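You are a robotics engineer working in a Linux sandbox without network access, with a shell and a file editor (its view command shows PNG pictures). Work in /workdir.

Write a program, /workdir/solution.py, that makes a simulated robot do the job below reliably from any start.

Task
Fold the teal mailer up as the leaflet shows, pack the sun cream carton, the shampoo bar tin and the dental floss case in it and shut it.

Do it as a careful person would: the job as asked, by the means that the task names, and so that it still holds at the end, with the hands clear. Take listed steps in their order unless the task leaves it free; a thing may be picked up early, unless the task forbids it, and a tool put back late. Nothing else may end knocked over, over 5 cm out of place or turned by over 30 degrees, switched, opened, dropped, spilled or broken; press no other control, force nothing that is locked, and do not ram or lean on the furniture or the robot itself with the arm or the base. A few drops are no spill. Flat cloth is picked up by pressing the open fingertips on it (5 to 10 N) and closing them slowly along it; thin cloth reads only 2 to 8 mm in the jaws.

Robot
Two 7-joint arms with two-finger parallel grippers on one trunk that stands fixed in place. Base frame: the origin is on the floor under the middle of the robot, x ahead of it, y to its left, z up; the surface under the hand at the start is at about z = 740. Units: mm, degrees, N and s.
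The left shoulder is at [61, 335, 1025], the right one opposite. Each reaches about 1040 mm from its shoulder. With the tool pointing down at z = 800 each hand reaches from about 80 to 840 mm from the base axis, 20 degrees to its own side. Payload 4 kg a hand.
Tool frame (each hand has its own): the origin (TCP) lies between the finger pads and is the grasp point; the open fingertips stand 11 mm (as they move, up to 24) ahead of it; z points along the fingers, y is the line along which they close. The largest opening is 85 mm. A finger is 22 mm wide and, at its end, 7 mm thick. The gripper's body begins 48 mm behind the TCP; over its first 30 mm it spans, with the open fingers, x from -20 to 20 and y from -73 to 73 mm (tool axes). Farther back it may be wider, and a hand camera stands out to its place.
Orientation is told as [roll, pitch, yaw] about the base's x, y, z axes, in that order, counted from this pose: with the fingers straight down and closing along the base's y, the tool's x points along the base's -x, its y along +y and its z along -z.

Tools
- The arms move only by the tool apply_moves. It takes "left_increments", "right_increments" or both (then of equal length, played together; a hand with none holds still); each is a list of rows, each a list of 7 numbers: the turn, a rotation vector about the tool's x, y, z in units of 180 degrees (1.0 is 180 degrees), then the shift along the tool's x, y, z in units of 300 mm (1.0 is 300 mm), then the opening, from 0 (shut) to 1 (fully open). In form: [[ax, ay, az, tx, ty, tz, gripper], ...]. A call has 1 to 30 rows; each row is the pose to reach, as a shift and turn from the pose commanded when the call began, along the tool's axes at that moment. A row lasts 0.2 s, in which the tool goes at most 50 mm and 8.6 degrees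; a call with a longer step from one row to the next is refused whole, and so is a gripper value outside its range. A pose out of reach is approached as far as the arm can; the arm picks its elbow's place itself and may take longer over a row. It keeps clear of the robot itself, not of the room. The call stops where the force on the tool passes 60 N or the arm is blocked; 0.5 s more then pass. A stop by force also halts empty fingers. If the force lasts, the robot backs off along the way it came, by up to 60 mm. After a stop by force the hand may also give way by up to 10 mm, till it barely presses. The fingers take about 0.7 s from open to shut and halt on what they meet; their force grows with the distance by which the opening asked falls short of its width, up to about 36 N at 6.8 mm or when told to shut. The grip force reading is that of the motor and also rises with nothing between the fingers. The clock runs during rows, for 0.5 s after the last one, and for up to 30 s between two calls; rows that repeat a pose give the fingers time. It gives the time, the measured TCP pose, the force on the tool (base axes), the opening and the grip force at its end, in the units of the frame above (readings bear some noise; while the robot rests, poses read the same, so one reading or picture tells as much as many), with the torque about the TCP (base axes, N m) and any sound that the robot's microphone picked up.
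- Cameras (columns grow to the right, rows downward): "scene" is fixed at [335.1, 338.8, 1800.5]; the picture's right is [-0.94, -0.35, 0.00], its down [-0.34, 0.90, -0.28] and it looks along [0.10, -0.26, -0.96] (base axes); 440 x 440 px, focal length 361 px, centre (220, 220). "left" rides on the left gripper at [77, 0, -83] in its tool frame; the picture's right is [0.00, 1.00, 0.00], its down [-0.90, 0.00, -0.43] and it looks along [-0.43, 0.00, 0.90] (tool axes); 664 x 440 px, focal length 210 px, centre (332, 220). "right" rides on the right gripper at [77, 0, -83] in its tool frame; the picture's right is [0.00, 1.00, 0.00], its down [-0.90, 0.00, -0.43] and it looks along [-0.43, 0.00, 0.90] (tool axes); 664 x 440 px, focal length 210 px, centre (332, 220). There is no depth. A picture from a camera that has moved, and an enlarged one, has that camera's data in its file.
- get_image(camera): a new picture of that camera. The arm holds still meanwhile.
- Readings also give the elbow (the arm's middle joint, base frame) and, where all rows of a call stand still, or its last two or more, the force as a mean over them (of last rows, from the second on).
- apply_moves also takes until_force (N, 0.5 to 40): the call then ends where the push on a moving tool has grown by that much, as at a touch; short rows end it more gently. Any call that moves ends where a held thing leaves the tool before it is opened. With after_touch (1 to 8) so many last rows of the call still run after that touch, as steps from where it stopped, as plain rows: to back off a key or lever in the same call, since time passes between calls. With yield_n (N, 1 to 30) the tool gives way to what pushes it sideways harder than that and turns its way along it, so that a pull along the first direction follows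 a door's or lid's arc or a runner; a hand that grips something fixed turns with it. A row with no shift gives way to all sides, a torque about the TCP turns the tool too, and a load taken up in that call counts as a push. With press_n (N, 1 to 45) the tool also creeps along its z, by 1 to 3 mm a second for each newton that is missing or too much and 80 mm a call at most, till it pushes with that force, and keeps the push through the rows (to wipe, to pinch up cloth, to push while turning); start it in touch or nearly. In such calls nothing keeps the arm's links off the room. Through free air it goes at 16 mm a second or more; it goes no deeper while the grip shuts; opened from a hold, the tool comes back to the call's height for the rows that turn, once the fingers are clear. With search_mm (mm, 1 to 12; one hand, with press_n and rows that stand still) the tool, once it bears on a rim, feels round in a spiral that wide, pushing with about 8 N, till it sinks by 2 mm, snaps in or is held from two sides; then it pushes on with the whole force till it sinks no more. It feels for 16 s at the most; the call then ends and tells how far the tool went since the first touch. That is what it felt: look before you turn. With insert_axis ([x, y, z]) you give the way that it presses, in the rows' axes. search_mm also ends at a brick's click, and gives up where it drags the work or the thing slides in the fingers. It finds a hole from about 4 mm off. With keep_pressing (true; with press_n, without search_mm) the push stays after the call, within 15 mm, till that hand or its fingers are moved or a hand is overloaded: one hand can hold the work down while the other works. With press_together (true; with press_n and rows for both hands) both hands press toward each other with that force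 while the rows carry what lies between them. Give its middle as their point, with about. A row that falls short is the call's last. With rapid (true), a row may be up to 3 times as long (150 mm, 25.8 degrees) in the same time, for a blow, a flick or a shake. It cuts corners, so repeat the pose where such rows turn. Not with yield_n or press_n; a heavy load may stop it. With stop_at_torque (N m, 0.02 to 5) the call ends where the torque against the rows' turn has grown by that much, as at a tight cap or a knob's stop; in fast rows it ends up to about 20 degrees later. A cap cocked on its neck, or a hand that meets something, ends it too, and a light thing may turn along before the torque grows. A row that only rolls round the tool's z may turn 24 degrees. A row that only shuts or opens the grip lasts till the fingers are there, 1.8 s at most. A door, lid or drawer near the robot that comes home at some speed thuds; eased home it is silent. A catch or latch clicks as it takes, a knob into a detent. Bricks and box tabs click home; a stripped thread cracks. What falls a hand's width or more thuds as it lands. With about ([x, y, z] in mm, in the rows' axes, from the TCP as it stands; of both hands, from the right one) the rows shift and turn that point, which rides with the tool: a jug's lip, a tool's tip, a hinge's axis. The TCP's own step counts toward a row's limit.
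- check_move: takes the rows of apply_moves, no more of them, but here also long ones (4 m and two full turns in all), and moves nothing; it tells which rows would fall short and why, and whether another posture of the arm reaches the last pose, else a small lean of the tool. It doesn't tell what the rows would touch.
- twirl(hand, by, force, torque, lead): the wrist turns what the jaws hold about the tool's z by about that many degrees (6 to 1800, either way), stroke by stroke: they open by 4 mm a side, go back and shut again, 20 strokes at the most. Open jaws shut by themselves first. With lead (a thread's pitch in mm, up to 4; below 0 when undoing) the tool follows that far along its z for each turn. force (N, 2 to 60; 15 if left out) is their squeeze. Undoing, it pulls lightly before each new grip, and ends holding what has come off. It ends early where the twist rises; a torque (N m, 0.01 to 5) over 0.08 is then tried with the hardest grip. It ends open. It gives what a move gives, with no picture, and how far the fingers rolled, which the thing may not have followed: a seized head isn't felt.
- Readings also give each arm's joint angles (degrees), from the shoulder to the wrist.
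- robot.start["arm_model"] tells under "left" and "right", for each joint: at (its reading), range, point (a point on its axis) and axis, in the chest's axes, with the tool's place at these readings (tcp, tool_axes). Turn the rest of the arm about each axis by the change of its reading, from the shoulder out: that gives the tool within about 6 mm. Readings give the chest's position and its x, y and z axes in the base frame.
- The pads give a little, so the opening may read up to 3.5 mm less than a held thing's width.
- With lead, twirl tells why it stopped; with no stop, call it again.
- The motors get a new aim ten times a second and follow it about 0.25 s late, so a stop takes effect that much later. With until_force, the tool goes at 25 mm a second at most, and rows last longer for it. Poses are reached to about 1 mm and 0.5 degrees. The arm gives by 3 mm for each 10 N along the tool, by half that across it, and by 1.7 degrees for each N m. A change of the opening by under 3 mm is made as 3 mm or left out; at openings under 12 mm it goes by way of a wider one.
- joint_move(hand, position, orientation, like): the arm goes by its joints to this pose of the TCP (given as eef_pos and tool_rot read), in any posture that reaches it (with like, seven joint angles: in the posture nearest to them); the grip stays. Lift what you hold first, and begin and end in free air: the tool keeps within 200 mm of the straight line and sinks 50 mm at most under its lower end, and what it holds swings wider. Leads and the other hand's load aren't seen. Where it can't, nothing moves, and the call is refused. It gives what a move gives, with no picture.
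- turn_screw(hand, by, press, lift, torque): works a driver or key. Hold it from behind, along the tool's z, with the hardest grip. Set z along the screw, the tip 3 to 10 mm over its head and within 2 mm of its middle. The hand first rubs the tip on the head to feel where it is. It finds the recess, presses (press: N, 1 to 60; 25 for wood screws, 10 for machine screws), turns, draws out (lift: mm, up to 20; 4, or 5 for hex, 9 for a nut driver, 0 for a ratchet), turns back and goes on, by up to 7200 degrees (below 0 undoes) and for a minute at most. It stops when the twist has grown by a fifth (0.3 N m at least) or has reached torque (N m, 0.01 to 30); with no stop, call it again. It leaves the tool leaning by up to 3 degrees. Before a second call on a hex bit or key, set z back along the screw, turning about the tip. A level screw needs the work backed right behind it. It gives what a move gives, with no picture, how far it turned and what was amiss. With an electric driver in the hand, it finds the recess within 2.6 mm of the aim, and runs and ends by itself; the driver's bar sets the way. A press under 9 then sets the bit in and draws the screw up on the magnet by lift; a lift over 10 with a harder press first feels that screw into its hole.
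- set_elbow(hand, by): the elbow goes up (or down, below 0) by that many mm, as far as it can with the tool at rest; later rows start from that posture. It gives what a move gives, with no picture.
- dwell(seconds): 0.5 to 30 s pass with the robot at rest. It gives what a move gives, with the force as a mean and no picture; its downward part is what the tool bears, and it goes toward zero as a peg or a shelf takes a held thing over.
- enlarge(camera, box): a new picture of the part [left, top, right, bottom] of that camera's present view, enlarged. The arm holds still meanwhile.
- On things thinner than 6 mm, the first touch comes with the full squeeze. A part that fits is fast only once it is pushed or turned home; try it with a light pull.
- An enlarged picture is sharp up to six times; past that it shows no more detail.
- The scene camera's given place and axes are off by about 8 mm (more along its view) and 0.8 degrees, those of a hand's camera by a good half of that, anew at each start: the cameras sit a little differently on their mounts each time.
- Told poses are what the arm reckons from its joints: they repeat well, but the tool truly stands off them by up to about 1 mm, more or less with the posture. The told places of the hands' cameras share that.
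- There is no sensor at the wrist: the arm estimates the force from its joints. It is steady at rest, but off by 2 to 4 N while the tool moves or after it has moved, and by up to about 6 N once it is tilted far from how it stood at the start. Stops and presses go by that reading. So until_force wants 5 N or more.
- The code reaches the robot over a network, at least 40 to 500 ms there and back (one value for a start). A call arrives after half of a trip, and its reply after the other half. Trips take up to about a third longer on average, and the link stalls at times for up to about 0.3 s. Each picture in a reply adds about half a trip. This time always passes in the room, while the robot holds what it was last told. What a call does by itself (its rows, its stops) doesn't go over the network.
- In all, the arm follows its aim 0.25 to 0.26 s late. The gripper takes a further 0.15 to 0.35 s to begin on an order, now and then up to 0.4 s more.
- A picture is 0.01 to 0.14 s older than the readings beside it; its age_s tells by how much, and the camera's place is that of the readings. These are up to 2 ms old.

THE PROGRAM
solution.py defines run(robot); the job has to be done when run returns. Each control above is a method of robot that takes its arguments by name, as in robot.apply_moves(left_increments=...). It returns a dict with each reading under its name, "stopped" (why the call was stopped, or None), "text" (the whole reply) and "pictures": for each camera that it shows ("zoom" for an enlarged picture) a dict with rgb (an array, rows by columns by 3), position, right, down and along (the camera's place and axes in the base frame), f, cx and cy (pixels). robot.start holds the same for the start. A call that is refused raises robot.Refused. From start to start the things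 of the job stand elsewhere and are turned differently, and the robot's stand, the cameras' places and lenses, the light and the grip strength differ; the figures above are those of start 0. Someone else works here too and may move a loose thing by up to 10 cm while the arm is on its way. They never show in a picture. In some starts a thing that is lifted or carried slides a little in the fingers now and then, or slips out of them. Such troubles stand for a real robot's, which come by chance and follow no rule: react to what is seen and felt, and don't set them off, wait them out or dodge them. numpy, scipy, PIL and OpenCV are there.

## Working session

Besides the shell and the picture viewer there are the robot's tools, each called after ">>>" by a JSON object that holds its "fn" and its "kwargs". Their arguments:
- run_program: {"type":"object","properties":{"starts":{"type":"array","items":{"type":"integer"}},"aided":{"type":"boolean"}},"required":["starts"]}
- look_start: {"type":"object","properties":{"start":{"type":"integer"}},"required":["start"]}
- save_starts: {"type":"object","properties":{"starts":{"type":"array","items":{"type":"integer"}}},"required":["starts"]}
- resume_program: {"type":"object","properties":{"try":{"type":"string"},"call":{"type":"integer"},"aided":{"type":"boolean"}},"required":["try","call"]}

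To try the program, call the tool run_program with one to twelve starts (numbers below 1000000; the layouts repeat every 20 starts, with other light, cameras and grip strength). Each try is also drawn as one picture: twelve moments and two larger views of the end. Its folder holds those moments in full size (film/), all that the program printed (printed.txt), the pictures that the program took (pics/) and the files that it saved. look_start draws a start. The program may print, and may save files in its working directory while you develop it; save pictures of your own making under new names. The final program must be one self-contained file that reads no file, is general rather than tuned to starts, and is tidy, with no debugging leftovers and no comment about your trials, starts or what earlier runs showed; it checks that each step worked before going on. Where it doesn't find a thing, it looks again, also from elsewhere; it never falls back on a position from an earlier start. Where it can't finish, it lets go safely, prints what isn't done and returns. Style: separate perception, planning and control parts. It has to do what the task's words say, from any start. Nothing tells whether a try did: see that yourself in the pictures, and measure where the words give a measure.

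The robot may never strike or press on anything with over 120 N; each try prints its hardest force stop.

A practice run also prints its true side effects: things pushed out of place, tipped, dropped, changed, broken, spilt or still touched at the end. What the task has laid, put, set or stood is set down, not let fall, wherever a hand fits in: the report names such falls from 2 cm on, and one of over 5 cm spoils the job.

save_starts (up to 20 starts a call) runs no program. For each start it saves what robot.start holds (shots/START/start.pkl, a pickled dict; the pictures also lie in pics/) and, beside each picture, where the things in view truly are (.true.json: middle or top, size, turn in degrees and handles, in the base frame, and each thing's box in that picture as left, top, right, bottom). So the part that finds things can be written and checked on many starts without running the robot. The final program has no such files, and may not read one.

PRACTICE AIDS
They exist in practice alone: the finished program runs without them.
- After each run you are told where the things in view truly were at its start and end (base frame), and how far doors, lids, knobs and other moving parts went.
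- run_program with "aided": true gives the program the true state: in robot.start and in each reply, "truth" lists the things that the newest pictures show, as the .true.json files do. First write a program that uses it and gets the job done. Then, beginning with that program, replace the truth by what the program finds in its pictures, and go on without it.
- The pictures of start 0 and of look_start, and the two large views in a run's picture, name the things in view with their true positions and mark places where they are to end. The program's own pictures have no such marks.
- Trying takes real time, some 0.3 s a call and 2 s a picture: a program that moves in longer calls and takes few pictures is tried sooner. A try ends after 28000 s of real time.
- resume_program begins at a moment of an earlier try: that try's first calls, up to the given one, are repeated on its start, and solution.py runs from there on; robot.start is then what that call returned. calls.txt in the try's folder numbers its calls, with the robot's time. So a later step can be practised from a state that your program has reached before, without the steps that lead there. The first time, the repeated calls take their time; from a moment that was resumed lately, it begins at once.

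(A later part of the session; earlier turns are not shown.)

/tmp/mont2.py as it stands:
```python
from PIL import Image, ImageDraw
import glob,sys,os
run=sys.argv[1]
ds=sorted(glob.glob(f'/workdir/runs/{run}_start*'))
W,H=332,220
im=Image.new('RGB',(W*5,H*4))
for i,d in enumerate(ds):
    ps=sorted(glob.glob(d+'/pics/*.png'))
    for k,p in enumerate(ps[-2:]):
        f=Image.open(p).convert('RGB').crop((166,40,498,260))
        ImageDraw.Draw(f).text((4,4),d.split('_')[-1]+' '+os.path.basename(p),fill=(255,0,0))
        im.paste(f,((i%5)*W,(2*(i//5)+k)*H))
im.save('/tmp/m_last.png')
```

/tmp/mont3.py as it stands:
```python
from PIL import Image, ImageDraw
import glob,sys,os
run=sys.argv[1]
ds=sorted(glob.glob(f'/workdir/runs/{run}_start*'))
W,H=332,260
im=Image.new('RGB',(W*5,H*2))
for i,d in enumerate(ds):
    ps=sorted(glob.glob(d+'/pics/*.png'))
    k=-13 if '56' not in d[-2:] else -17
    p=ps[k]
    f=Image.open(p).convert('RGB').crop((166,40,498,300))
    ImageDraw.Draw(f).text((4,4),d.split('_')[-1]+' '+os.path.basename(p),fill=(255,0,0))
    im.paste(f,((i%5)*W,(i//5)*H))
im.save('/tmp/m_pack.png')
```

>>> {"fn": "run_program", "kwargs": {"starts": [62,63,64,65,66,67,68,69,70,71]}}

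```text
start 62: the program ran to its end; ended at 555 s after 289 calls; force stops 0; side effects: none; picture: runs/087_start62/film.png
truly, at the start (base frame, mm): teal mailer middle [430.0, 208.0, 741.0], turned -113.0 degrees; sun cream carton middle [575.0, -291.0, 756.0], turned 4.0 degrees; teal mailer inside top [434.0, 207.0, 743.0], turned -113.0 degrees; shampoo bar tin middle [561.0, -211.0, 755.0], turned -7.0 degrees; dental floss case middle [580.0, -126.0, 754.0], turned 7.0 degrees; teal mailer back wall middle [525.0, 168.0, 741.0], turned to -0.0 degrees (shut 90.0, open 0.0); teal mailer right outer wall middle [374.0, 75.0, 741.0], turned to 0.0 degrees (shut 90.0, open 0.0); teal mailer front wall middle [335.0, 248.0, 741.0], turned to 0.0 degrees (shut 90.0, open 0.0); toiletry board middle [573.0, -206.0, 745.0], turned 1.0 degrees; teal mailer right back ear middle [471.0, 44.0, 741.0], turned to 0.0 degrees (shut 90.0, open 0.0); teal mailer right wall top middle [358.0, 38.0, 741.0], turned to 0.0 degrees (shut 90.0, open 0.0); teal mailer right front ear middle [284.0, 123.0, 741.0], turned to -0.0 degrees (shut 90.0, open 0.0); teal mailer right inner wall middle [343.0, 2.0, 741.0], turned to 0.0 degrees (shut 90.0, open 0.0); teal mailer left outer wall middle [486.0, 342.0, 741.0], turned to 0.0 degrees (shut 90.0, open 0.0); teal mailer left back ear middle [576.0, 293.0, 741.0], turned to 0.0 degrees (shut 90.0, open 0.0); teal mailer right lid wing middle [571.0, 14.0, 741.0], turned to 0.0 degrees (shut 90.0, open 0.0)
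truly, at the end (base frame, mm): teal mailer front wall middle [449.0, 72.0, 778.0], turned to 89.3 degrees (shut 90.0, open 0.0); teal mailer tuck flap middle [449.0, 75.0, 778.0], turned to 89.2 degrees (shut 90.0, open 0.0); teal mailer back wall middle [447.0, 204.0, 778.0], turned to 91.0 degrees (shut 90.0, open 0.0); toiletry board middle [573.0, -206.0, 745.0], turned 1.0 degrees; teal mailer lid middle [448.0, 139.0, 813.0], turned to 90.5 degrees (shut 90.0, open 0.0); teal mailer left wall top middle [343.0, 137.0, 814.0], turned to 91.4 degrees (shut 90.0, open 0.0); teal mailer right wall top middle [553.0, 140.0, 815.0], turned to 89.6 degrees (shut 90.0, open 0.0); teal mailer left inner wall middle [347.0, 137.0, 778.0], turned to 88.1 degrees (shut 90.0, open 0.0); teal mailer left outer wall middle [339.0, 137.0, 778.0], turned to 89.6 degrees (shut 90.0, open 0.0); teal mailer right inner wall middle [549.0, 140.0, 779.0], turned to 89.8 degrees (shut 90.0, open 0.0); teal mailer right outer wall middle [557.0, 140.0, 778.0], turned to 89.6 degrees (shut 90.0, open 0.0)
truly, parts that move: teal mailer back wall turns from 90 (shut) to 0 (open) degrees: -0 at the start, -0 to 139.5 on the way, 91 at the end; teal mailer right outer wall turns from 90 (shut) to 0 (open) degrees: 0 at the start, -0.1 to 90.3 on the way, 89.6 at the end; teal mailer front wall turns from 90 (shut) to 0 (open) degrees: 0 at the start, 0 to 141 on the way, 89.3 at the end; teal mailer right back ear turns from 90 (shut) to 0 (open) degrees: 0 at the start, -0.7 to 160.6 on the way, 89.6 at the end; teal mailer right wall top turns from 90 (shut) to 0 (open) degrees: 0 at the start, 0 to 98.3 on the way, 89.6 at the end; teal mailer right front ear turns from 90 (shut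) to 0 (open) degrees: -0 at the start, -12.3 to 160.2 on the way, 89.6 at the end; teal mailer right inner wall turns from 90 (shut) to 0 (open) degrees: 0 at the start, 0 to 108.8 on the way, 89.8 at the end; teal mailer left outer wall turns from 90 (shut) to 0 (open) degrees: 0 at the start, -0.1 to 90.3 on the way, 89.6 at the end
The mailer is folded, packed and shut.

start 63: the program ran to its end; ended at 635 s after 292 calls; force stops 0; side effects: none; picture: runs/087_start63/film.png
truly, at the start (base frame, mm): teal mailer middle [399.0, 183.0, 741.0], turned -119.0 degrees; sun cream carton middle [351.0, -182.0, 756.0], turned -88.0 degrees; teal mailer inside top [402.0, 181.0, 743.0], turned -119.0 degrees; shampoo bar tin middle [431.0, -171.0, 755.0], turned -99.0 degrees; dental floss case middle [516.0, -192.0, 754.0], turned -85.0 degrees; teal mailer back wall middle [489.0, 133.0, 741.0], turned to -0.0 degrees (shut 90.0, open 0.0); teal mailer left back ear middle [553.0, 251.0, 741.0], turned to 0.0 degrees (shut 90.0, open 0.0); toiletry board middle [436.0, -183.0, 745.0], turned -91.0 degrees; teal mailer lid middle [578.0, 83.0, 741.0], turned to 0.0 degrees (shut 90.0, open 0.0); teal mailer left outer wall middle [469.0, 309.0, 741.0], turned to 0.0 degrees (shut 90.0, open 0.0); teal mailer left lid wing middle [639.0, 192.0, 741.0], turned to 0.0 degrees (shut 90.0, open 0.0); teal mailer left wall top middle [489.0, 344.0, 741.0], turned to 0.0 degrees (shut 90.0, open 0.0); teal mailer right lid wing middle [518.0, -26.0, 741.0], turned to 0.0 degrees (shut 90.0, open 0.0); teal mailer left inner wall middle [508.0, 379.0, 741.0], turned to 0.0 degrees (shut 90.0, open 0.0); teal mailer right back ear middle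 [422.0, 15.0, 741.0], turned to 0.0 degrees (shut 90.0, open 0.0); teal mailer front wall middle [309.0, 233.0, 741.0], turned to 0.0 degrees (shut 90.0, open 0.0)
truly, at the end (base frame, mm): toiletry board middle [436.0, -183.0, 745.0], turned -91.0 degrees; teal mailer front wall middle [451.0, 71.0, 778.0], turned to 89.3 degrees (shut 90.0, open 0.0); teal mailer back wall middle [451.0, 204.0, 778.0], turned to 91.0 degrees (shut 90.0, open 0.0); teal mailer lid middle [451.0, 138.0, 812.0], turned to 91.0 degrees (shut 90.0, open 0.0); teal mailer right wall top middle [556.0, 138.0, 815.0], turned to 89.7 degrees (shut 90.0, open 0.0); teal mailer left wall top middle [346.0, 138.0, 814.0], turned to 91.0 degrees (shut 90.0, open 0.0); teal mailer left lid wing middle [354.0, 139.0, 785.0], turned to 89.7 degrees (shut 90.0, open 0.0); teal mailer right inner wall middle [553.0, 138.0, 779.0], turned to 89.7 degrees (shut 90.0, open 0.0); teal mailer left inner wall middle [350.0, 138.0, 778.0], turned to 88.4 degrees (shut 90.0, open 0.0); teal mailer right outer wall middle [560.0, 138.0, 778.0], turned to 89.6 degrees (shut 90.0, open 0.0); teal mailer left outer wall middle [343.0, 138.0, 778.0], turned to 89.6 degrees (shut 90.0, open 0.0)
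truly, parts that move: teal mailer back wall turns from 90 (shut) to 0 (open) degrees: -0 at the start, -0 to 140.1 on the way, 91 at the end; teal mailer left back ear turns from 90 (shut) to 0 (open) degrees: 0 at the start, -8.4 to 160.3 on the way, 89.6 at the end; teal mailer lid turns from 90 (shut) to 0 (open) degrees: 0 at the start, -43.2 to 91 on the way, 91 at the end; teal mailer left outer wall turns from 90 (shut) to 0 (open) degrees: 0 at the start, 0 to 90.3 on the way, 89.6 at the end; teal mailer left lid wing turns from 90 (shut) to 0 (open) degrees: 0 at the start, -1.1 to 165.4 on the way, 89.7 at the end; teal mailer left wall top turns from 90 (shut) to 0 (open) degrees: 0 at the start, 0 to 98.1 on the way, 91 at the end; teal mailer right lid wing turns from 90 (shut) to 0 (open) degrees: 0 at the start, -0.4 to 164.6 on the way, 89.2 at the end; teal mailer left inner wall turns from 90 (shut) to 0 (open) degrees: 0 at the start, 0 to 108.9 on the way, 88.4 at the end
The mailer is folded, packed and shut.

start 64: the program ran to its end; ended at 536 s after 289 calls; force stops 0; side effects: none; picture: runs/087_start64/film.png
truly, at the start (base frame, mm): teal mailer middle [474.0, 240.0, 741.0], turned -61.0 degrees; sun cream carton middle [429.0, -153.0, 756.0], turned -86.0 degrees; teal mailer inside top [477.0, 242.0, 743.0], turned -61.0 degrees; shampoo bar tin middle [508.0, -140.0, 755.0], turned -97.0 degrees; dental floss case middle [594.0, -159.0, 754.0], turned -83.0 degrees; toiletry board middle [514.0, -152.0, 745.0], turned -89.0 degrees; teal mailer right inner wall middle [581.0, 43.0, 741.0], turned to 0.0 degrees (shut 90.0, open 0.0); teal mailer right wall top middle [562.0, 78.0, 741.0], turned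 to 0.0 degrees (shut 90.0, open 0.0); teal mailer right front ear middle [449.0, 73.0, 741.0], turned to -0.0 degrees (shut 90.0, open 0.0); teal mailer back wall middle [564.0, 289.0, 741.0], turned to -0.0 degrees (shut 90.0, open 0.0); teal mailer front wall middle [384.0, 191.0, 741.0], turned to 0.0 degrees (shut 90.0, open 0.0); teal mailer right outer wall middle [543.0, 113.0, 741.0], turned to 0.0 degrees (shut 90.0, open 0.0); teal mailer left outer wall middle [404.0, 367.0, 741.0], turned to 0.0 degrees (shut 90.0, open 0.0); teal mailer left back ear middle [498.0, 407.0, 741.0], turned to 0.0 degrees (shut 90.0, open 0.0); teal mailer left front ear middle [320.0, 310.0, 741.0], turned to -0.0 degrees (shut 90.0, open 0.0); teal mailer left wall top middle [385.0, 402.0, 741.0], turned to 0.0 degrees (shut 90.0, open 0.0)
truly, at the end (base frame, mm): toiletry board middle [514.0, -152.0, 745.0], turned -89.0 degrees; teal mailer back wall middle [453.0, 207.0, 778.0], turned to 91.0 degrees (shut 90.0, open 0.0); teal mailer front wall middle [452.0, 74.0, 778.0], turned to 89.3 degrees (shut 90.0, open 0.0); teal mailer lid middle [453.0, 142.0, 812.0], turned to 91.0 degrees (shut 90.0, open 0.0); teal mailer right wall top middle [558.0, 140.0, 815.0], turned to 90.3 degrees (shut 90.0, open 0.0); teal mailer left wall top middle [347.0, 142.0, 814.0], turned to 91.0 degrees (shut 90.0, open 0.0); teal mailer right inner wall middle [554.0, 141.0, 778.0], turned to 89.1 degrees (shut 90.0, open 0.0); teal mailer left inner wall middle [351.0, 142.0, 778.0], turned to 88.4 degrees (shut 90.0, open 0.0); teal mailer right outer wall middle [561.0, 140.0, 778.0], turned to 89.6 degrees (shut 90.0, open 0.0); teal mailer left outer wall middle [344.0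, 142.0, 778.0], turned to 89.6 degrees (shut 90.0, open 0.0)
truly, parts that move: teal mailer right inner wall turns from 90 (shut) to 0 (open) degrees: 0 at the start, 0 to 109 on the way, 89.1 at the end; teal mailer right wall top turns from 90 (shut) to 0 (open) degrees: 0 at the start, -0.1 to 99.5 on the way, 90.3 at the end; teal mailer right front ear turns from 90 (shut) to 0 (open) degrees: -0 at the start, -10 to 160.5 on the way, 89.6 at the end; teal mailer back wall turns from 90 (shut) to 0 (open) degrees: -0 at the start, -0 to 140.6 on the way, 91 at the end; teal mailer front wall turns from 90 (shut) to 0 (open) degrees: 0 at the start, 0 to 139.9 on the way, 89.3 at the end; teal mailer right outer wall turns from 90 (shut) to 0 (open) degrees: 0 at the start, -1.1 to 90.3 on the way, 89.6 at the end; teal mailer left outer wall turns from 90 (shut) to 0 (open) degrees: 0 at the start, 0 to 90.3 on the way, 89.6 at the end; teal mailer left back ear turns from 90 (shut) to 0 (open) degrees: 0 at the start, -9.5 to 160.3 on the way, 89.6 at the end
The mailer is folded, packed and shut.

start 65: the program ran to its end; ended at 572 s after 296 calls; force stops 0; side effects: none; picture: runs/087_start65/film.png
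truly, at the start (base frame, mm): teal mailer middle [402.0, 168.0, 741.0], turned -120.0 degrees; sun cream carton middle [422.0, -209.0, 756.0], turned -83.0 degrees; teal mailer inside top [405.0, 166.0, 743.0], turned -120.0 degrees; shampoo bar tin middle [501.0, -191.0, 755.0], turned -94.0 degrees; dental floss case middle [587.0, -205.0, 754.0], turned -80.0 degrees; teal mailer left outer wall middle [474.0, 294.0, 741.0], turned to 0.0 degrees (shut 90.0, open 0.0); teal mailer left back ear middle [557.0, 235.0, 741.0], turned to 0.0 degrees (shut 90.0, open 0.0); teal mailer left wall top middle [494.0, 329.0, 741.0], turned to 0.0 degrees (shut 90.0, open 0.0); teal mailer back wall middle [491.0, 117.0, 741.0], turned to -0.0 degrees (shut 90.0, open 0.0); teal mailer left inner wall middle [514.0, 363.0, 741.0], turned to 0.0 degrees (shut 90.0, open 0.0); teal mailer left front ear middle [381.0, 336.0, 741.0], turned to -0.0 degrees (shut 90.0, open 0.0); toiletry board middle [507.0, -202.0, 745.0], turned -86.0 degrees; teal mailer left lid wing middle [642.0, 174.0, 741.0], turned to 0.0 degrees (shut 90.0, open 0.0); teal mailer front wall middle [313.0, 220.0, 741.0], turned to 0.0 degrees (shut 90.0, open 0.0); teal mailer lid middle [579.0, 66.0, 741.0], turned to 0.0 degrees (shut 90.0, open 0.0); teal mailer right back ear middle [423.0, 1.0, 741.0], turned to 0.0 degrees (shut 90.0, open 0.0)
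truly, at the end (base frame, mm): toiletry board middle [507.0, -202.0, 745.0], turned -86.0 degrees; teal mailer back wall middle [448.0, 204.0, 778.0], turned to 91.0 degrees (shut 90.0, open 0.0); teal mailer front wall middle [449.0, 71.0, 778.0], turned to 89.3 degrees (shut 90.0, open 0.0); teal mailer lid middle [448.0, 139.0, 812.0], turned to 91.0 degrees (shut 90.0, open 0.0); teal mailer right wall top middle [554.0, 139.0, 815.0], turned to 89.3 degrees (shut 90.0, open 0.0); teal mailer left wall top middle [343.0, 137.0, 814.0], turned to 90.6 degrees (shut 90.0, open 0.0); teal mailer left lid wing middle [351.0, 138.0, 785.0], turned to 89.7 degrees (shut 90.0, open 0.0); teal mailer right inner wall middle [550.0, 139.0, 779.0], turned to 90.1 degrees (shut 90.0, open 0.0); teal mailer left inner wall middle [347.0, 137.0, 778.0], turned to 88.9 degrees (shut 90.0, open 0.0); teal mailer right outer wall middle [557.0, 139.0, 778.0], turned to 89.6 degrees (shut 90.0, open 0.0); teal mailer left outer wall middle [340.0, 137.0, 778.0], turned to 89.6 degrees (shut 90.0, open 0.0)
truly, parts that move: teal mailer left outer wall turns from 90 (shut) to 0 (open) degrees: 0 at the start, -0.1 to 90.3 on the way, 89.6 at the end; teal mailer left back ear turns from 90 (shut) to 0 (open) degrees: 0 at the start, -6.4 to 160.2 on the way, 89.6 at the end; teal mailer left wall top turns from 90 (shut) to 0 (open) degrees: 0 at the start, 0 to 99.5 on the way, 90.6 at the end; teal mailer back wall turns from 90 (shut) to 0 (open) degrees: -0 at the start, -0 to 138.8 on the way, 91 at the end; teal mailer left inner wall turns from 90 (shut) to 0 (open) degrees: 0 at the start, 0 to 109.3 on the way, 88.9 at the end; teal mailer left front ear turns from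 90 (shut) to 0 (open) degrees: -0 at the start, -16.9 to 161.2 on the way, 89.6 at the end; teal mailer left lid wing turns from 90 (shut) to 0 (open) degrees: 0 at the start, -0.3 to 165.8 on the way, 89.7 at the end; teal mailer front wall turns from 90 (shut) to 0 (open) degrees: 0 at the start, 0 to 142.7 on the way, 89.3 at the end
The mailer is folded, packed and shut.

start 66: the program ran to its end; ended at 667 s after 297 calls; force stops 0; side effects: none; picture: runs/087_start66/film.png
truly, at the start (base frame, mm): teal mailer middle [366.0, 186.0, 741.0], turned -75.0 degrees; sun cream carton middle [348.0, -212.0, 756.0], turned -95.0 degrees; teal mailer inside top [370.0, 187.0, 743.0], turned -75.0 degrees; shampoo bar tin middle [429.0, -212.0, 755.0], turned -106.0 degrees; dental floss case middle [510.0, -243.0, 754.0], turned -92.0 degrees; teal mailer back wall middle [466.0, 213.0, 741.0], turned to -0.0 degrees (shut 90.0, open 0.0); teal mailer lid middle [563.0, 239.0, 741.0], turned to 0.0 degrees (shut 90.0, open 0.0); teal mailer right back ear middle [499.0, 82.0, 741.0], turned to 0.0 degrees (shut 90.0, open 0.0); teal mailer right lid wing middle [596.0, 119.0, 741.0], turned to 0.0 degrees (shut 90.0, open 0.0); toiletry board middle [432.0, -224.0, 745.0], turned -98.0 degrees; teal mailer left lid wing middle [532.0, 359.0, 741.0], turned to 0.0 degrees (shut 90.0, open 0.0); teal mailer left back ear middle [429.0, 343.0, 741.0], turned to 0.0 degrees (shut 90.0, open 0.0); teal mailer tuck flap middle [658.0, 264.0, 741.0], turned to -0.0 degrees (shut 90.0, open 0.0); teal mailer right outer wall middle [403.0, 46.0, 741.0], turned to 0.0 degrees (shut 90.0, open 0.0); teal mailer right wall top middle [414.0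, 7.0, 741.0], turned to 0.0 degrees (shut 90.0, open 0.0); teal mailer left outer wall middle [328.0, 326.0, 741.0], turned to 0.0 degrees (shut 90.0, open 0.0)
truly, at the end (base frame, mm): toiletry board middle [432.0, -224.0, 745.0], turned -98.0 degrees; teal mailer front wall middle [446.0, 70.0, 778.0], turned to 89.3 degrees (shut 90.0, open 0.0); teal mailer tuck flap middle [446.0, 73.0, 777.0], turned to 88.6 degrees (shut 90.0, open 0.0); teal mailer back wall middle [444.0, 202.0, 778.0], turned to 91.0 degrees (shut 90.0, open 0.0); teal mailer lid middle [445.0, 137.0, 812.0], turned to 91.0 degrees (shut 90.0, open 0.0); teal mailer left wall top middle [340.0, 135.0, 814.0], turned to 90.8 degrees (shut 90.0, open 0.0); teal mailer right wall top middle [550.0, 138.0, 815.0], turned to 90.0 degrees (shut 90.0, open 0.0); teal mailer left lid wing middle [348.0, 136.0, 785.0], turned to 89.7 degrees (shut 90.0, open 0.0); teal mailer left inner wall middle [344.0, 135.0, 778.0], turned to 88.7 degrees (shut 90.0, open 0.0); teal mailer right inner wall middle [547.0, 138.0, 779.0], turned to 89.5 degrees (shut 90.0, open 0.0); teal mailer left outer wall middle [337.0, 135.0, 778.0], turned to 89.6 degrees (shut 90.0, open 0.0); teal mailer right outer wall middle [554.0, 138.0, 778.0], turned to 89.6 degrees (shut 90.0, open 0.0)
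truly, parts that move: teal mailer back wall turns from 90 (shut) to 0 (open) degrees: -0 at the start, -0 to 139.3 on the way, 91 at the end; teal mailer lid turns from 90 (shut) to 0 (open) degrees: 0 at the start, -42.2 to 91 on the way, 91 at the end; teal mailer right back ear turns from 90 (shut) to 0 (open) degrees: 0 at the start, -0.7 to 158.2 on the way, 89.6 at the end; teal mailer right lid wing turns from 90 (shut) to 0 (open) degrees: 0 at the start, 0 to 165 on the way, 89.2 at the end; teal mailer left lid wing turns from 90 (shut) to 0 (open) degrees: 0 at the start, -0.8 to 165.6 on the way, 89.7 at the end; teal mailer left back ear turns from 90 (shut) to 0 (open) degrees: 0 at the start, -6.8 to 161.1 on the way, 89.6 at the end; teal mailer tuck flap turns from 90 (shut) to 0 (open) degrees: -0 at the start, -0.3 to 110.6 on the way, 88.6 at the end; teal mailer right outer wall turns from 90 (shut) to 0 (open) degrees: 0 at the start, -0.5 to 90.3 on the way, 89.6 at the end
The mailer is folded, packed and shut.

start 67: the program ran to its end; ended at 563 s after 290 calls; force stops 0; side effects: none; picture: runs/087_start67/film.png
truly, at the start (base frame, mm): teal mailer middle [402.0, 225.0, 741.0], turned -113.0 degrees; sun cream carton middle [345.0, -215.0, 756.0], turned -77.0 degrees; teal mailer inside top [405.0, 224.0, 743.0], turned -113.0 degrees; shampoo bar tin middle [422.0, -189.0, 755.0], turned -88.0 degrees; dental floss case middle [509.0, -195.0, 754.0], turned -74.0 degrees; teal mailer left back ear middle [548.0, 310.0, 741.0], turned to 0.0 degrees (shut 90.0, open 0.0); toiletry board middle [429.0, -200.0, 745.0], turned -80.0 degrees; teal mailer left lid wing middle [639.0, 259.0, 741.0],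 turned to 0.0 degrees (shut 90.0, open 0.0); teal mailer left outer wall middle [458.0, 359.0, 741.0], turned to 0.0 degrees (shut 90.0, open 0.0); teal mailer left wall top middle [474.0, 395.0, 741.0], turned to 0.0 degrees (shut 90.0, open 0.0); teal mailer back wall middle [496.0, 185.0, 741.0], turned to -0.0 degrees (shut 90.0, open 0.0); teal mailer left inner wall middle [489.0, 431.0, 741.0], turned to 0.0 degrees (shut 90.0, open 0.0); teal mailer lid middle [590.0, 145.0, 741.0], turned to 0.0 degrees (shut 90.0, open 0.0); teal mailer right lid wing middle [541.0, 30.0, 741.0], turned to 0.0 degrees (shut 90.0, open 0.0); teal mailer left front ear middle [361.0, 389.0, 741.0], turned to -0.0 degrees (shut 90.0, open 0.0); teal mailer tuck flap middle [680.0, 107.0, 741.0], turned to -0.0 degrees (shut 90.0, open 0.0)
truly, at the end (base frame, mm): toiletry board middle [429.0, -200.0, 745.0], turned -80.0 degrees; teal mailer back wall middle [450.0, 207.0, 778.0], turned to 91.0 degrees (shut 90.0, open 0.0); teal mailer front wall middle [450.0, 75.0, 778.0], turned to 89.3 degrees (shut 90.0, open 0.0); teal mailer tuck flap middle [450.0, 78.0, 777.0], turned to 88.7 degrees (shut 90.0, open 0.0); teal mailer lid middle [450.0, 142.0, 812.0], turned to 91.0 degrees (shut 90.0, open 0.0); teal mailer left wall top middle [345.0, 142.0, 814.0], turned to 90.8 degrees (shut 90.0, open 0.0); teal mailer right wall top middle [555.0, 142.0, 815.0], turned to 89.2 degrees (shut 90.0, open 0.0); teal mailer left lid wing middle [352.0, 142.0, 785.0], turned to 89.2 degrees (shut 90.0, open 0.0); teal mailer left inner wall middle [348.0, 142.0, 778.0], turned to 88.7 degrees (shut 90.0, open 0.0); teal mailer right inner wall middle [551.0, 142.0, 779.0],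 turned to 90.3 degrees (shut 90.0, open 0.0); teal mailer left outer wall middle [341.0, 142.0, 778.0], turned to 89.6 degrees (shut 90.0, open 0.0); teal mailer right outer wall middle [558.0, 142.0, 778.0], turned to 89.6 degrees (shut 90.0, open 0.0)
truly, parts that move: teal mailer left back ear turns from 90 (shut) to 0 (open) degrees: 0 at the start, -5.8 to 160.1 on the way, 89.6 at the end; teal mailer left lid wing turns from 90 (shut) to 0 (open) degrees: 0 at the start, -1.4 to 164.8 on the way, 89.2 at the end; teal mailer left outer wall turns from 90 (shut) to 0 (open) degrees: 0 at the start, -0.1 to 90.3 on the way, 89.6 at the end; teal mailer left wall top turns from 90 (shut) to 0 (open) degrees: 0 at the start, 0 to 98.2 on the way, 90.8 at the end; teal mailer back wall turns from 90 (shut) to 0 (open) degrees: -0 at the start, -0 to 138.4 on the way, 91 at the end; teal mailer left inner wall turns from 90 (shut) to 0 (open) degrees: 0 at the start, 0 to 108.8 on the way, 88.7 at the end; teal mailer lid turns from 90 (shut) to 0 (open) degrees: 0 at the start, -41.6 to 91 on the way, 91 at the end; teal mailer right lid wing turns from 90 (shut) to 0 (open) degrees: 0 at the start, 0 to 166.5 on the way, 89.4 at the end
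The mailer is folded, packed and shut.

start 68: the program ran to its end; ended at 573 s after 293 calls; force stops 0; side effects: none; picture: runs/087_start68/film.png
truly, at the start (base frame, mm): teal mailer middle [448.0, 259.0, 741.0], turned -91.0 degrees; sun cream carton middle [404.0, -118.0, 756.0], turned -88.0 degrees; teal mailer inside top [452.0, 259.0, 743.0], turned -91.0 degrees; shampoo bar tin middle [485.0, -107.0, 755.0], turned -99.0 degrees; dental floss case middle [569.0, -129.0, 754.0], turned -85.0 degrees; teal mailer left outer wall middle [451.0, 404.0, 741.0], turned to 0.0 degrees (shut 90.0, open 0.0); teal mailer left back ear middle [552.0, 393.0, 741.0], turned to 0.0 degrees (shut 90.0, open 0.0); teal mailer left wall top middle [452.0, 444.0, 741.0], turned to 0.0 degrees (shut 90.0, open 0.0); teal mailer back wall middle [552.0, 258.0, 741.0], turned to -0.0 degrees (shut 90.0, open 0.0); teal mailer left inner wall middle [452.0, 484.0, 741.0], turned to 0.0 degrees (shut 90.0, open 0.0); teal mailer left front ear middle [349.0, 396.0, 741.0], turned to -0.0 degrees (shut 90.0, open 0.0); teal mailer left lid wing middle [656.0, 381.0, 741.0], turned to 0.0 degrees (shut 90.0, open 0.0); teal mailer front wall middle [346.0, 261.0, 741.0], turned to 0.0 degrees (shut 90.0, open 0.0); teal mailer lid middle [653.0, 256.0, 741.0], turned to 0.0 degrees (shut 90.0, open 0.0); toiletry board middle [489.0, -119.0, 745.0], turned -91.0 degrees; teal mailer right inner wall middle [445.0, 35.0, 741.0], turned to 0.0 degrees (shut 90.0, open 0.0)
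truly, at the end (base frame, mm): toiletry board middle [489.0, -119.0, 745.0], turned -91.0 degrees; teal mailer front wall middle [448.0, 73.0, 778.0], turned to 89.3 degrees (shut 90.0, open 0.0); teal mailer back wall middle [448.0, 206.0, 778.0], turned to 91.0 degrees (shut 90.0, open 0.0); teal mailer lid middle [448.0, 140.0, 812.0], turned to 91.0 degrees (shut 90.0, open 0.0); teal mailer left wall top middle [343.0, 139.0, 814.0], turned to 91.2 degrees (shut 90.0, open 0.0); teal mailer right wall top middle [553.0, 140.0, 814.0], turned to 90.5 degrees (shut 90.0, open 0.0); teal mailer left lid wing middle [351.0, 140.0, 785.0], turned to 89.2 degrees (shut 90.0, open 0.0); teal mailer left inner wall middle [347.0, 139.0, 778.0], turned to 88.2 degrees (shut 90.0, open 0.0); teal mailer right inner wall middle [550.0, 140.0, 778.0], turned to 88.9 degrees (shut 90.0, open 0.0); teal mailer left outer wall middle [340.0, 139.0, 778.0], turned to 89.6 degrees (shut 90.0, open 0.0); teal mailer right outer wall middle [557.0, 140.0, 778.0], turned to 89.6 degrees (shut 90.0, open 0.0)
truly, parts that move: teal mailer left outer wall turns from 90 (shut) to 0 (open) degrees: 0 at the start, -0.1 to 90.3 on the way, 89.6 at the end; teal mailer left back ear turns from 90 (shut) to 0 (open) degrees: 0 at the start, -7 to 160 on the way, 89.6 at the end; teal mailer left wall top turns from 90 (shut) to 0 (open) degrees: 0 at the start, 0 to 99.5 on the way, 91.2 at the end; teal mailer back wall turns from 90 (shut) to 0 (open) degrees: -0 at the start, -0 to 139.4 on the way, 91 at the end; teal mailer left inner wall turns from 90 (shut) to 0 (open) degrees: 0 at the start, 0 to 108.9 on the way, 88.2 at the end; teal mailer left front ear turns from 90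 (shut) to 0 (open) degrees: -0 at the start, -10 to 162.3 on the way, 89.6 at the end; teal mailer left lid wing turns from 90 (shut) to 0 (open) degrees: 0 at the start, -1 to 164.9 on the way, 89.2 at the end; teal mailer front wall turns from 90 (shut) to 0 (open) degrees: 0 at the start, 0 to 139.9 on the way, 89.3 at the end
The mailer is folded, packed and shut.

start 69: the program ran to its end; ended at 605 s after 290 calls; force stops 0; side effects: none; picture: runs/087_start69/film.png
truly, at the start (base frame, mm): teal mailer middle [448.0, 204.0, 741.0], turned -73.0 degrees; sun cream carton middle [586.0, -154.0, 756.0], turned 96.0 degrees; teal mailer inside top [452.0, 205.0, 743.0], turned -73.0 degrees; shampoo bar tin middle [507.0, -170.0, 755.0], turned 85.0 degrees; dental floss case middle [421.0, -154.0, 754.0], turned 99.0 degrees; toiletry board middle [501.0, -158.0, 745.0], turned 93.0 degrees; teal mailer front wall middle [350.0, 173.0, 741.0], turned to 0.0 degrees (shut 90.0, open 0.0); teal mailer right inner wall middle [515.0, -10.0, 741.0], turned to 0.0 degrees (shut 90.0, open 0.0); teal mailer right outer wall middle [491.0, 65.0, 741.0], turned to 0.0 degrees (shut 90.0, open 0.0); teal mailer right front ear middle [391.0, 44.0, 741.0], turned to -0.0 degrees (shut 90.0, open 0.0); teal mailer back wall middle [547.0, 234.0, 741.0], turned to -0.0 degrees (shut 90.0, open 0.0); teal mailer right wall top middle [503.0, 27.0, 741.0], turned to 0.0 degrees (shut 90.0, open 0.0); teal mailer right back ear middle [585.0, 105.0, 741.0], turned to 0.0 degrees (shut 90.0, open 0.0); teal mailer left outer wall middle [405.0, 342.0, 741.0], turned to 0.0 degrees (shut 90.0, open 0.0); teal mailer left front ear middle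 [311.0, 302.0, 741.0], turned to -0.0 degrees (shut 90.0, open 0.0); teal mailer left back ear middle [505.0, 363.0, 741.0], turned to 0.0 degrees (shut 90.0, open 0.0)
truly, at the end (base frame, mm): toiletry board middle [501.0, -158.0, 745.0], turned 93.0 degrees; teal mailer front wall middle [451.0, 72.0, 778.0], turned to 89.3 degrees (shut 90.0, open 0.0); teal mailer tuck flap middle [451.0, 75.0, 777.0], turned to 88.7 degrees (shut 90.0, open 0.0); teal mailer back wall middle [450.0, 204.0, 778.0], turned to 91.0 degrees (shut 90.0, open 0.0); teal mailer lid middle [451.0, 139.0, 812.0], turned to 91.0 degrees (shut 90.0, open 0.0); teal mailer left wall top middle [345.0, 138.0, 814.0], turned to 90.9 degrees (shut 90.0, open 0.0); teal mailer right wall top middle [556.0, 139.0, 815.0], turned to 89.4 degrees (shut 90.0, open 0.0); teal mailer left lid wing middle [354.0, 138.0, 785.0], turned to 90.2 degrees (shut 90.0, open 0.0); teal mailer left inner wall middle [349.0, 138.0, 778.0], turned to 88.5 degrees (shut 90.0, open 0.0); teal mailer left outer wall middle [342.0, 138.0, 778.0], turned to 89.6 degrees (shut 90.0, open 0.0); teal mailer right inner wall middle [552.0, 139.0, 779.0], turned to 90.1 degrees (shut 90.0, open 0.0); teal mailer right outer wall middle [559.0, 139.0, 778.0], turned to 89.6 degrees (shut 90.0, open 0.0)
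truly, parts that move: teal mailer front wall turns from 90 (shut) to 0 (open) degrees: 0 at the start, 0 to 138.5 on the way, 89.3 at the end; teal mailer right inner wall turns from 90 (shut) to 0 (open) degrees: 0 at the start, 0 to 108.4 on the way, 90.1 at the end; teal mailer right outer wall turns from 90 (shut) to 0 (open) degrees: 0 at the start, -0.4 to 90.3 on the way, 89.6 at the end; teal mailer right front ear turns from 90 (shut) to 0 (open) degrees: -0 at the start, -7.1 to 159.1 on the way, 89.6 at the end; teal mailer back wall turns from 90 (shut) to 0 (open) degrees: -0 at the start, -0 to 139.7 on the way, 91 at the end; teal mailer right wall top turns from 90 (shut) to 0 (open) degrees: 0 at the start, 0 to 98.1 on the way, 89.4 at the end; teal mailer right back ear turns from 90 (shut) to 0 (open) degrees: 0 at the start, -0.7 to 162.1 on the way, 89.6 at the end; teal mailer left outer wall turns from 90 (shut) to 0 (open) degrees: 0 at the start, -0.1 to 90.3 on the way, 89.6 at the end
The mailer is folded, packed and shut.

start 70: the program ran to its end; ended at 691 s after 315 calls; force stops 0; side effects: none; picture: runs/087_start70/film.png
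truly, at the start (base frame, mm): teal mailer middle [441.0, 236.0, 741.0], turned -111.0 degrees; sun cream carton middle [588.0, -230.0, 756.0], turned 89.0 degrees; teal mailer inside top [445.0, 235.0, 743.0], turned -111.0 degrees; shampoo bar tin middle [507.0, -236.0, 755.0], turned 78.0 degrees; dental floss case middle [424.0, -210.0, 754.0], turned 92.0 degrees; toiletry board middle [503.0, -224.0, 745.0], turned 86.0 degrees; teal mailer back wall middle [537.0, 199.0, 741.0], turned to -0.0 degrees (shut 90.0, open 0.0); teal mailer left back ear middle [584.0, 326.0, 741.0], turned to 0.0 degrees (shut 90.0, open 0.0); teal mailer left outer wall middle [493.0, 372.0, 741.0], turned to 0.0 degrees (shut 90.0, open 0.0); teal mailer lid middle [632.0, 163.0, 741.0], turned to 0.0 degrees (shut 90.0, open 0.0); teal mailer right back ear middle [488.0, 74.0, 741.0], turned to 0.0 degrees (shut 90.0, open 0.0); teal mailer front wall middle [345.0, 273.0, 741.0], turned to 0.0 degrees (shut 90.0, open 0.0); teal mailer right outer wall middle [389.0, 101.0, 741.0], turned to 0.0 degrees (shut 90.0, open 0.0); teal mailer left wall top middle [507.0, 409.0, 741.0], turned to 0.0 degrees (shut 90.0, open 0.0); teal mailer left lid wing middle [677.0, 279.0, 741.0], turned to 0.0 degrees (shut 90.0, open 0.0); teal mailer right lid wing middle [588.0, 46.0, 741.0], turned to 0.0 degrees (shut 90.0, open 0.0)
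truly, at the end (base frame, mm): toiletry board middle [503.0, -224.0, 745.0], turned 86.0 degrees; teal mailer front wall middle [446.0, 70.0, 778.0], turned to 89.3 degrees (shut 90.0, open 0.0); teal mailer tuck flap middle [446.0, 73.0, 779.0], turned to 89.6 degrees (shut 90.0, open 0.0); teal mailer back wall middle [445.0, 203.0, 778.0], turned to 91.0 degrees (shut 90.0, open 0.0); teal mailer lid middle [446.0, 137.0, 813.0], turned to 90.1 degrees (shut 90.0, open 0.0); teal mailer left wall top middle [340.0, 136.0, 814.0], turned to 90.6 degrees (shut 90.0, open 0.0); teal mailer right wall top middle [551.0, 138.0, 815.0], turned to 89.0 degrees (shut 90.0, open 0.0); teal mailer left lid wing middle [348.0, 137.0, 786.0], turned to 89.5 degrees (shut 90.0, open 0.0); teal mailer left inner wall middle [344.0, 137.0, 778.0], turned to 88.8 degrees (shut 90.0, open 0.0); teal mailer right inner wall middle [547.0, 138.0, 779.0], turned to 90.5 degrees (shut 90.0, open 0.0); teal mailer left outer wall middle [337.0, 136.0, 778.0], turned to 89.6 degrees (shut 90.0, open 0.0); teal mailer right outer wall middle [554.0, 138.0, 778.0], turned to 89.6 degrees (shut 90.0, open 0.0)
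truly, parts that move: teal mailer back wall turns from 90 (shut) to 0 (open) degrees: -0 at the start, -0 to 140.9 on the way, 91 at the end; teal mailer left back ear turns from 90 (shut) to 0 (open) degrees: 0 at the start, -10.3 to 160.4 on the way, 89.6 at the end; teal mailer left outer wall turns from 90 (shut) to 0 (open) degrees: 0 at the start, 0 to 90.3 on the way, 89.6 at the end; teal mailer lid turns from 90 (shut) to 0 (open) degrees: 0 at the start, -44.3 to 90.1 on the way, 90.1 at the end; teal mailer right back ear turns from 90 (shut) to 0 (open) degrees: 0 at the start, -0.7 to 159.9 on the way, 89.6 at the end; teal mailer front wall turns from 90 (shut) to 0 (open) degrees: 0 at the start, 0 to 140.8 on the way, 89.3 at the end; teal mailer right outer wall turns from 90 (shut) to 0 (open) degrees: 0 at the start, -1.4 to 90.3 on the way, 89.6 at the end; teal mailer left wall top turns from 90 (shut) to 0 (open) degrees: 0 at the start, 0 to 99.3 on the way, 90.6 at the end
Could not pack the shampoo bar tin: stopped in row 3 (right hand): the held thing left the tool; the commanded pose is now the measured one
The mailer is folded, packed and shut.

start 71: the program ran to its end; ended at 558 s after 292 calls; force stops 0; side effects: none; picture: runs/087_start71/film.png
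truly, at the start (base frame, mm): teal mailer middle [432.0, 229.0, 741.0], turned -75.0 degrees; sun cream carton middle [429.0, -205.0, 756.0], turned -80.0 degrees; teal mailer inside top [435.0, 230.0, 743.0], turned -75.0 degrees; shampoo bar tin middle [507.0, -184.0, 755.0], turned -91.0 degrees; dental floss case middle [594.0, -194.0, 754.0], turned -77.0 degrees; toiletry board middle [514.0, -195.0, 745.0], turned -83.0 degrees; teal mailer back wall middle [531.0, 255.0, 741.0], turned to -0.0 degrees (shut 90.0, open 0.0); teal mailer right back ear middle [564.0, 124.0, 741.0], turned to 0.0 degrees (shut 90.0, open 0.0); teal mailer lid middle [629.0, 281.0, 741.0], turned to -0.0 degrees (shut 90.0, open 0.0); teal mailer right outer wall middle [468.0, 89.0, 741.0], turned to 0.0 degrees (shut 90.0, open 0.0); teal mailer left back ear middle [496.0, 385.0, 741.0], turned to 0.0 degrees (shut 90.0, open 0.0); teal mailer front wall middle [332.0, 203.0, 741.0], turned to 0.0 degrees (shut 90.0, open 0.0); teal mailer left outer wall middle [395.0, 369.0, 741.0], turned to 0.0 degrees (shut 90.0, open 0.0); teal mailer right wall top middle [479.0, 50.0, 741.0], turned to 0.0 degrees (shut 90.0, open 0.0); teal mailer right lid wing middle [662.0, 160.0, 741.0], turned to 0.0 degrees (shut 90.0, open 0.0); teal mailer left lid wing middle [598.0, 401.0, 741.0], turned to 0.0 degrees (shut 90.0, open 0.0)
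truly, at the end (base frame, mm): toiletry board middle [514.0, -195.0, 745.0], turned -83.0 degrees; teal mailer back wall middle [451.0, 207.0, 778.0], turned to 91.0 degrees (shut 90.0, open 0.0); teal mailer front wall middle [452.0, 74.0, 778.0], turned to 89.3 degrees (shut 90.0, open 0.0); teal mailer tuck flap middle [452.0, 77.0, 777.0], turned to 88.7 degrees (shut 90.0, open 0.0); teal mailer lid middle [451.0, 141.0, 812.0], turned to 91.0 degrees (shut 90.0, open 0.0); teal mailer left wall top middle [346.0, 140.0, 814.0], turned to 90.6 degrees (shut 90.0, open 0.0); teal mailer right wall top middle [557.0, 141.0, 815.0], turned to 89.1 degrees (shut 90.0, open 0.0); teal mailer right inner wall middle [553.0, 141.0, 779.0], turned to 90.3 degrees (shut 90.0, open 0.0); teal mailer left inner wall middle [350.0, 140.0, 778.0], turned to 88.8 degrees (shut 90.0, open 0.0); teal mailer left outer wall middle [343.0, 140.0, 778.0], turned to 89.6 degrees (shut 90.0, open 0.0); teal mailer right outer wall middle [560.0, 141.0, 778.0], turned to 89.6 degrees (shut 90.0, open 0.0)
truly, parts that move: teal mailer back wall turns from 90 (shut) to 0 (open) degrees: -0 at the start, -0 to 139.6 on the way, 91 at the end; teal mailer right back ear turns from 90 (shut) to 0 (open) degrees: 0 at the start, -0.7 to 159.2 on the way, 89.6 at the end; teal mailer lid turns from 90 (shut) to 0 (open) degrees: -0 at the start, -42.9 to 91 on the way, 91 at the end; teal mailer right outer wall turns from 90 (shut) to 0 (open) degrees: 0 at the start, -0.2 to 90.3 on the way, 89.6 at the end; teal mailer left back ear turns from 90 (shut) to 0 (open) degrees: 0 at the start, -7.4 to 163.3 on the way, 89.6 at the end; teal mailer front wall turns from 90 (shut) to 0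 (open) degrees: 0 at the start, 0 to 138.8 on the way, 89.3 at the end; teal mailer left outer wall turns from 90 (shut) to 0 (open) degrees: 0 at the start, -0.1 to 90.3 on the way, 89.6 at the end; teal mailer right wall top turns from 90 (shut) to 0 (open) degrees: 0 at the start, 0 to 98.1 on the way, 89.1 at the end
The mailer is folded, packed and shut.
```

```bash
cd /workdir && md5sum solution.py /tmp/solution_087.py && wc -l solution.py && python3 /tmp/mont2.py 087; python3 /tmp/mont3.py 087; ls -la /tmp/m_last.png /tmp/m_pack.png; ls -d /workdir/*/087* 2>/dev/null | head -20
```

```text
445eb63c507f83b85ac10ce9a4584582  solution.py
445eb63c507f83b85ac10ce9a4584582  /tmp/solution_087.py
1686 solution.py
-rw-r--r-- 1 agent agent 1848694 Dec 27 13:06 /tmp/m_last.png
-rw-r--r-- 1 agent agent 1053339 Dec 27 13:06 /tmp/m_pack.png
/workdir/runs/087_start62
/workdir/runs/087_start63
/workdir/runs/087_start64
/workdir/runs/087_start65
/workdir/runs/087_start66
/workdir/runs/087_start67
/workdir/runs/087_start68
/workdir/runs/087_start69
/workdir/runs/087_start70
/workdir/runs/087_start71
```

View /tmp/m_last.png

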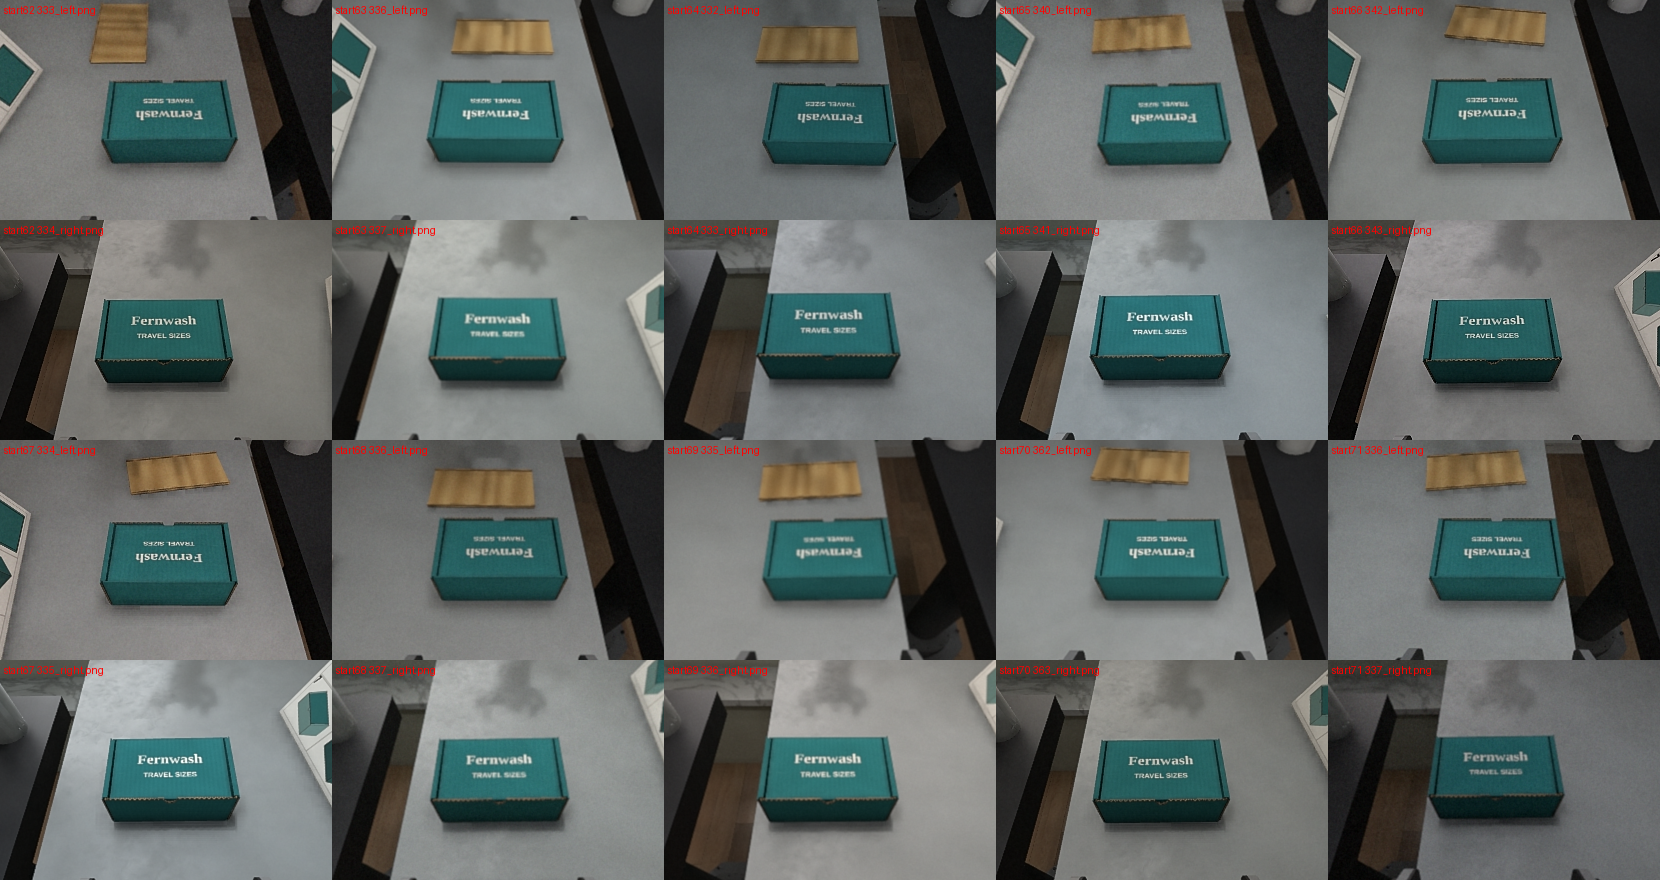

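View /tmp/m_pack.png

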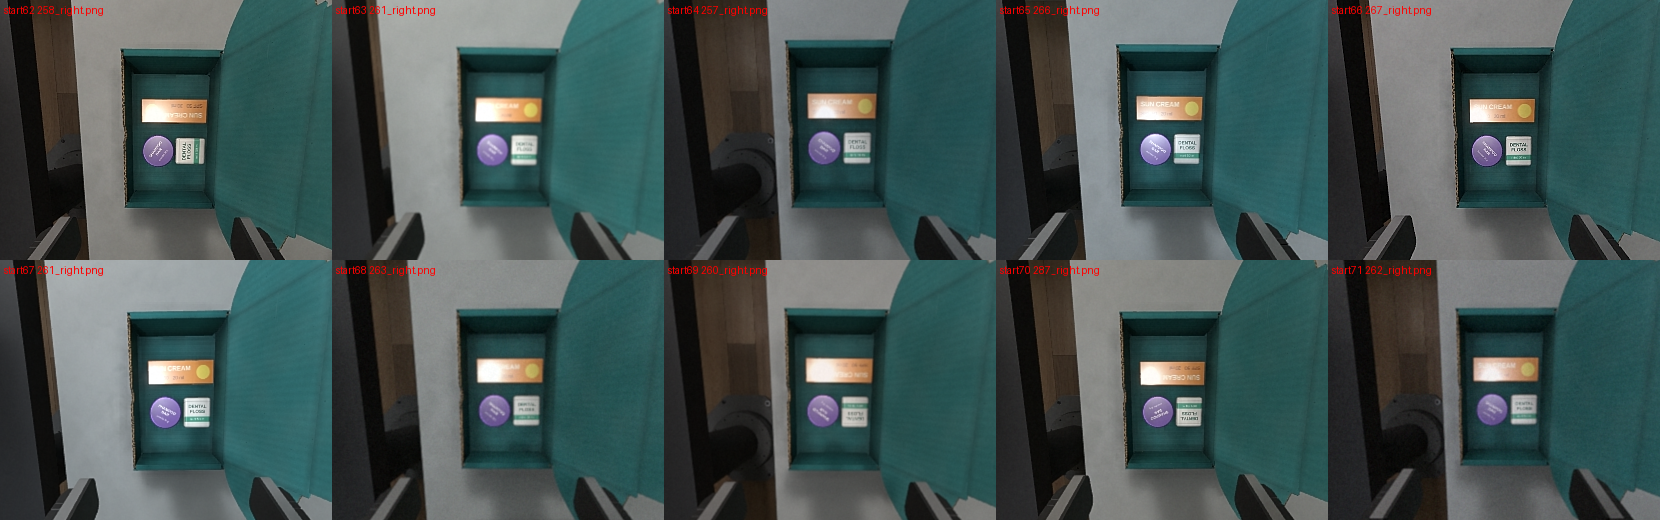

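```bash
cd /workdir/runs/087_start70 && ls && cat printed.txt && grep -n -i "left the tool\|thud\|fell" calls.txt | head
```

```text
calls.txt
film
film.png
pics
printed.txt
solution.py
Could not pack the shampoo bar tin: stopped in row 3 (right hand): the held thing left the tool; the commanded pose is now the measured one
The mailer is folded, packed and shut.
```

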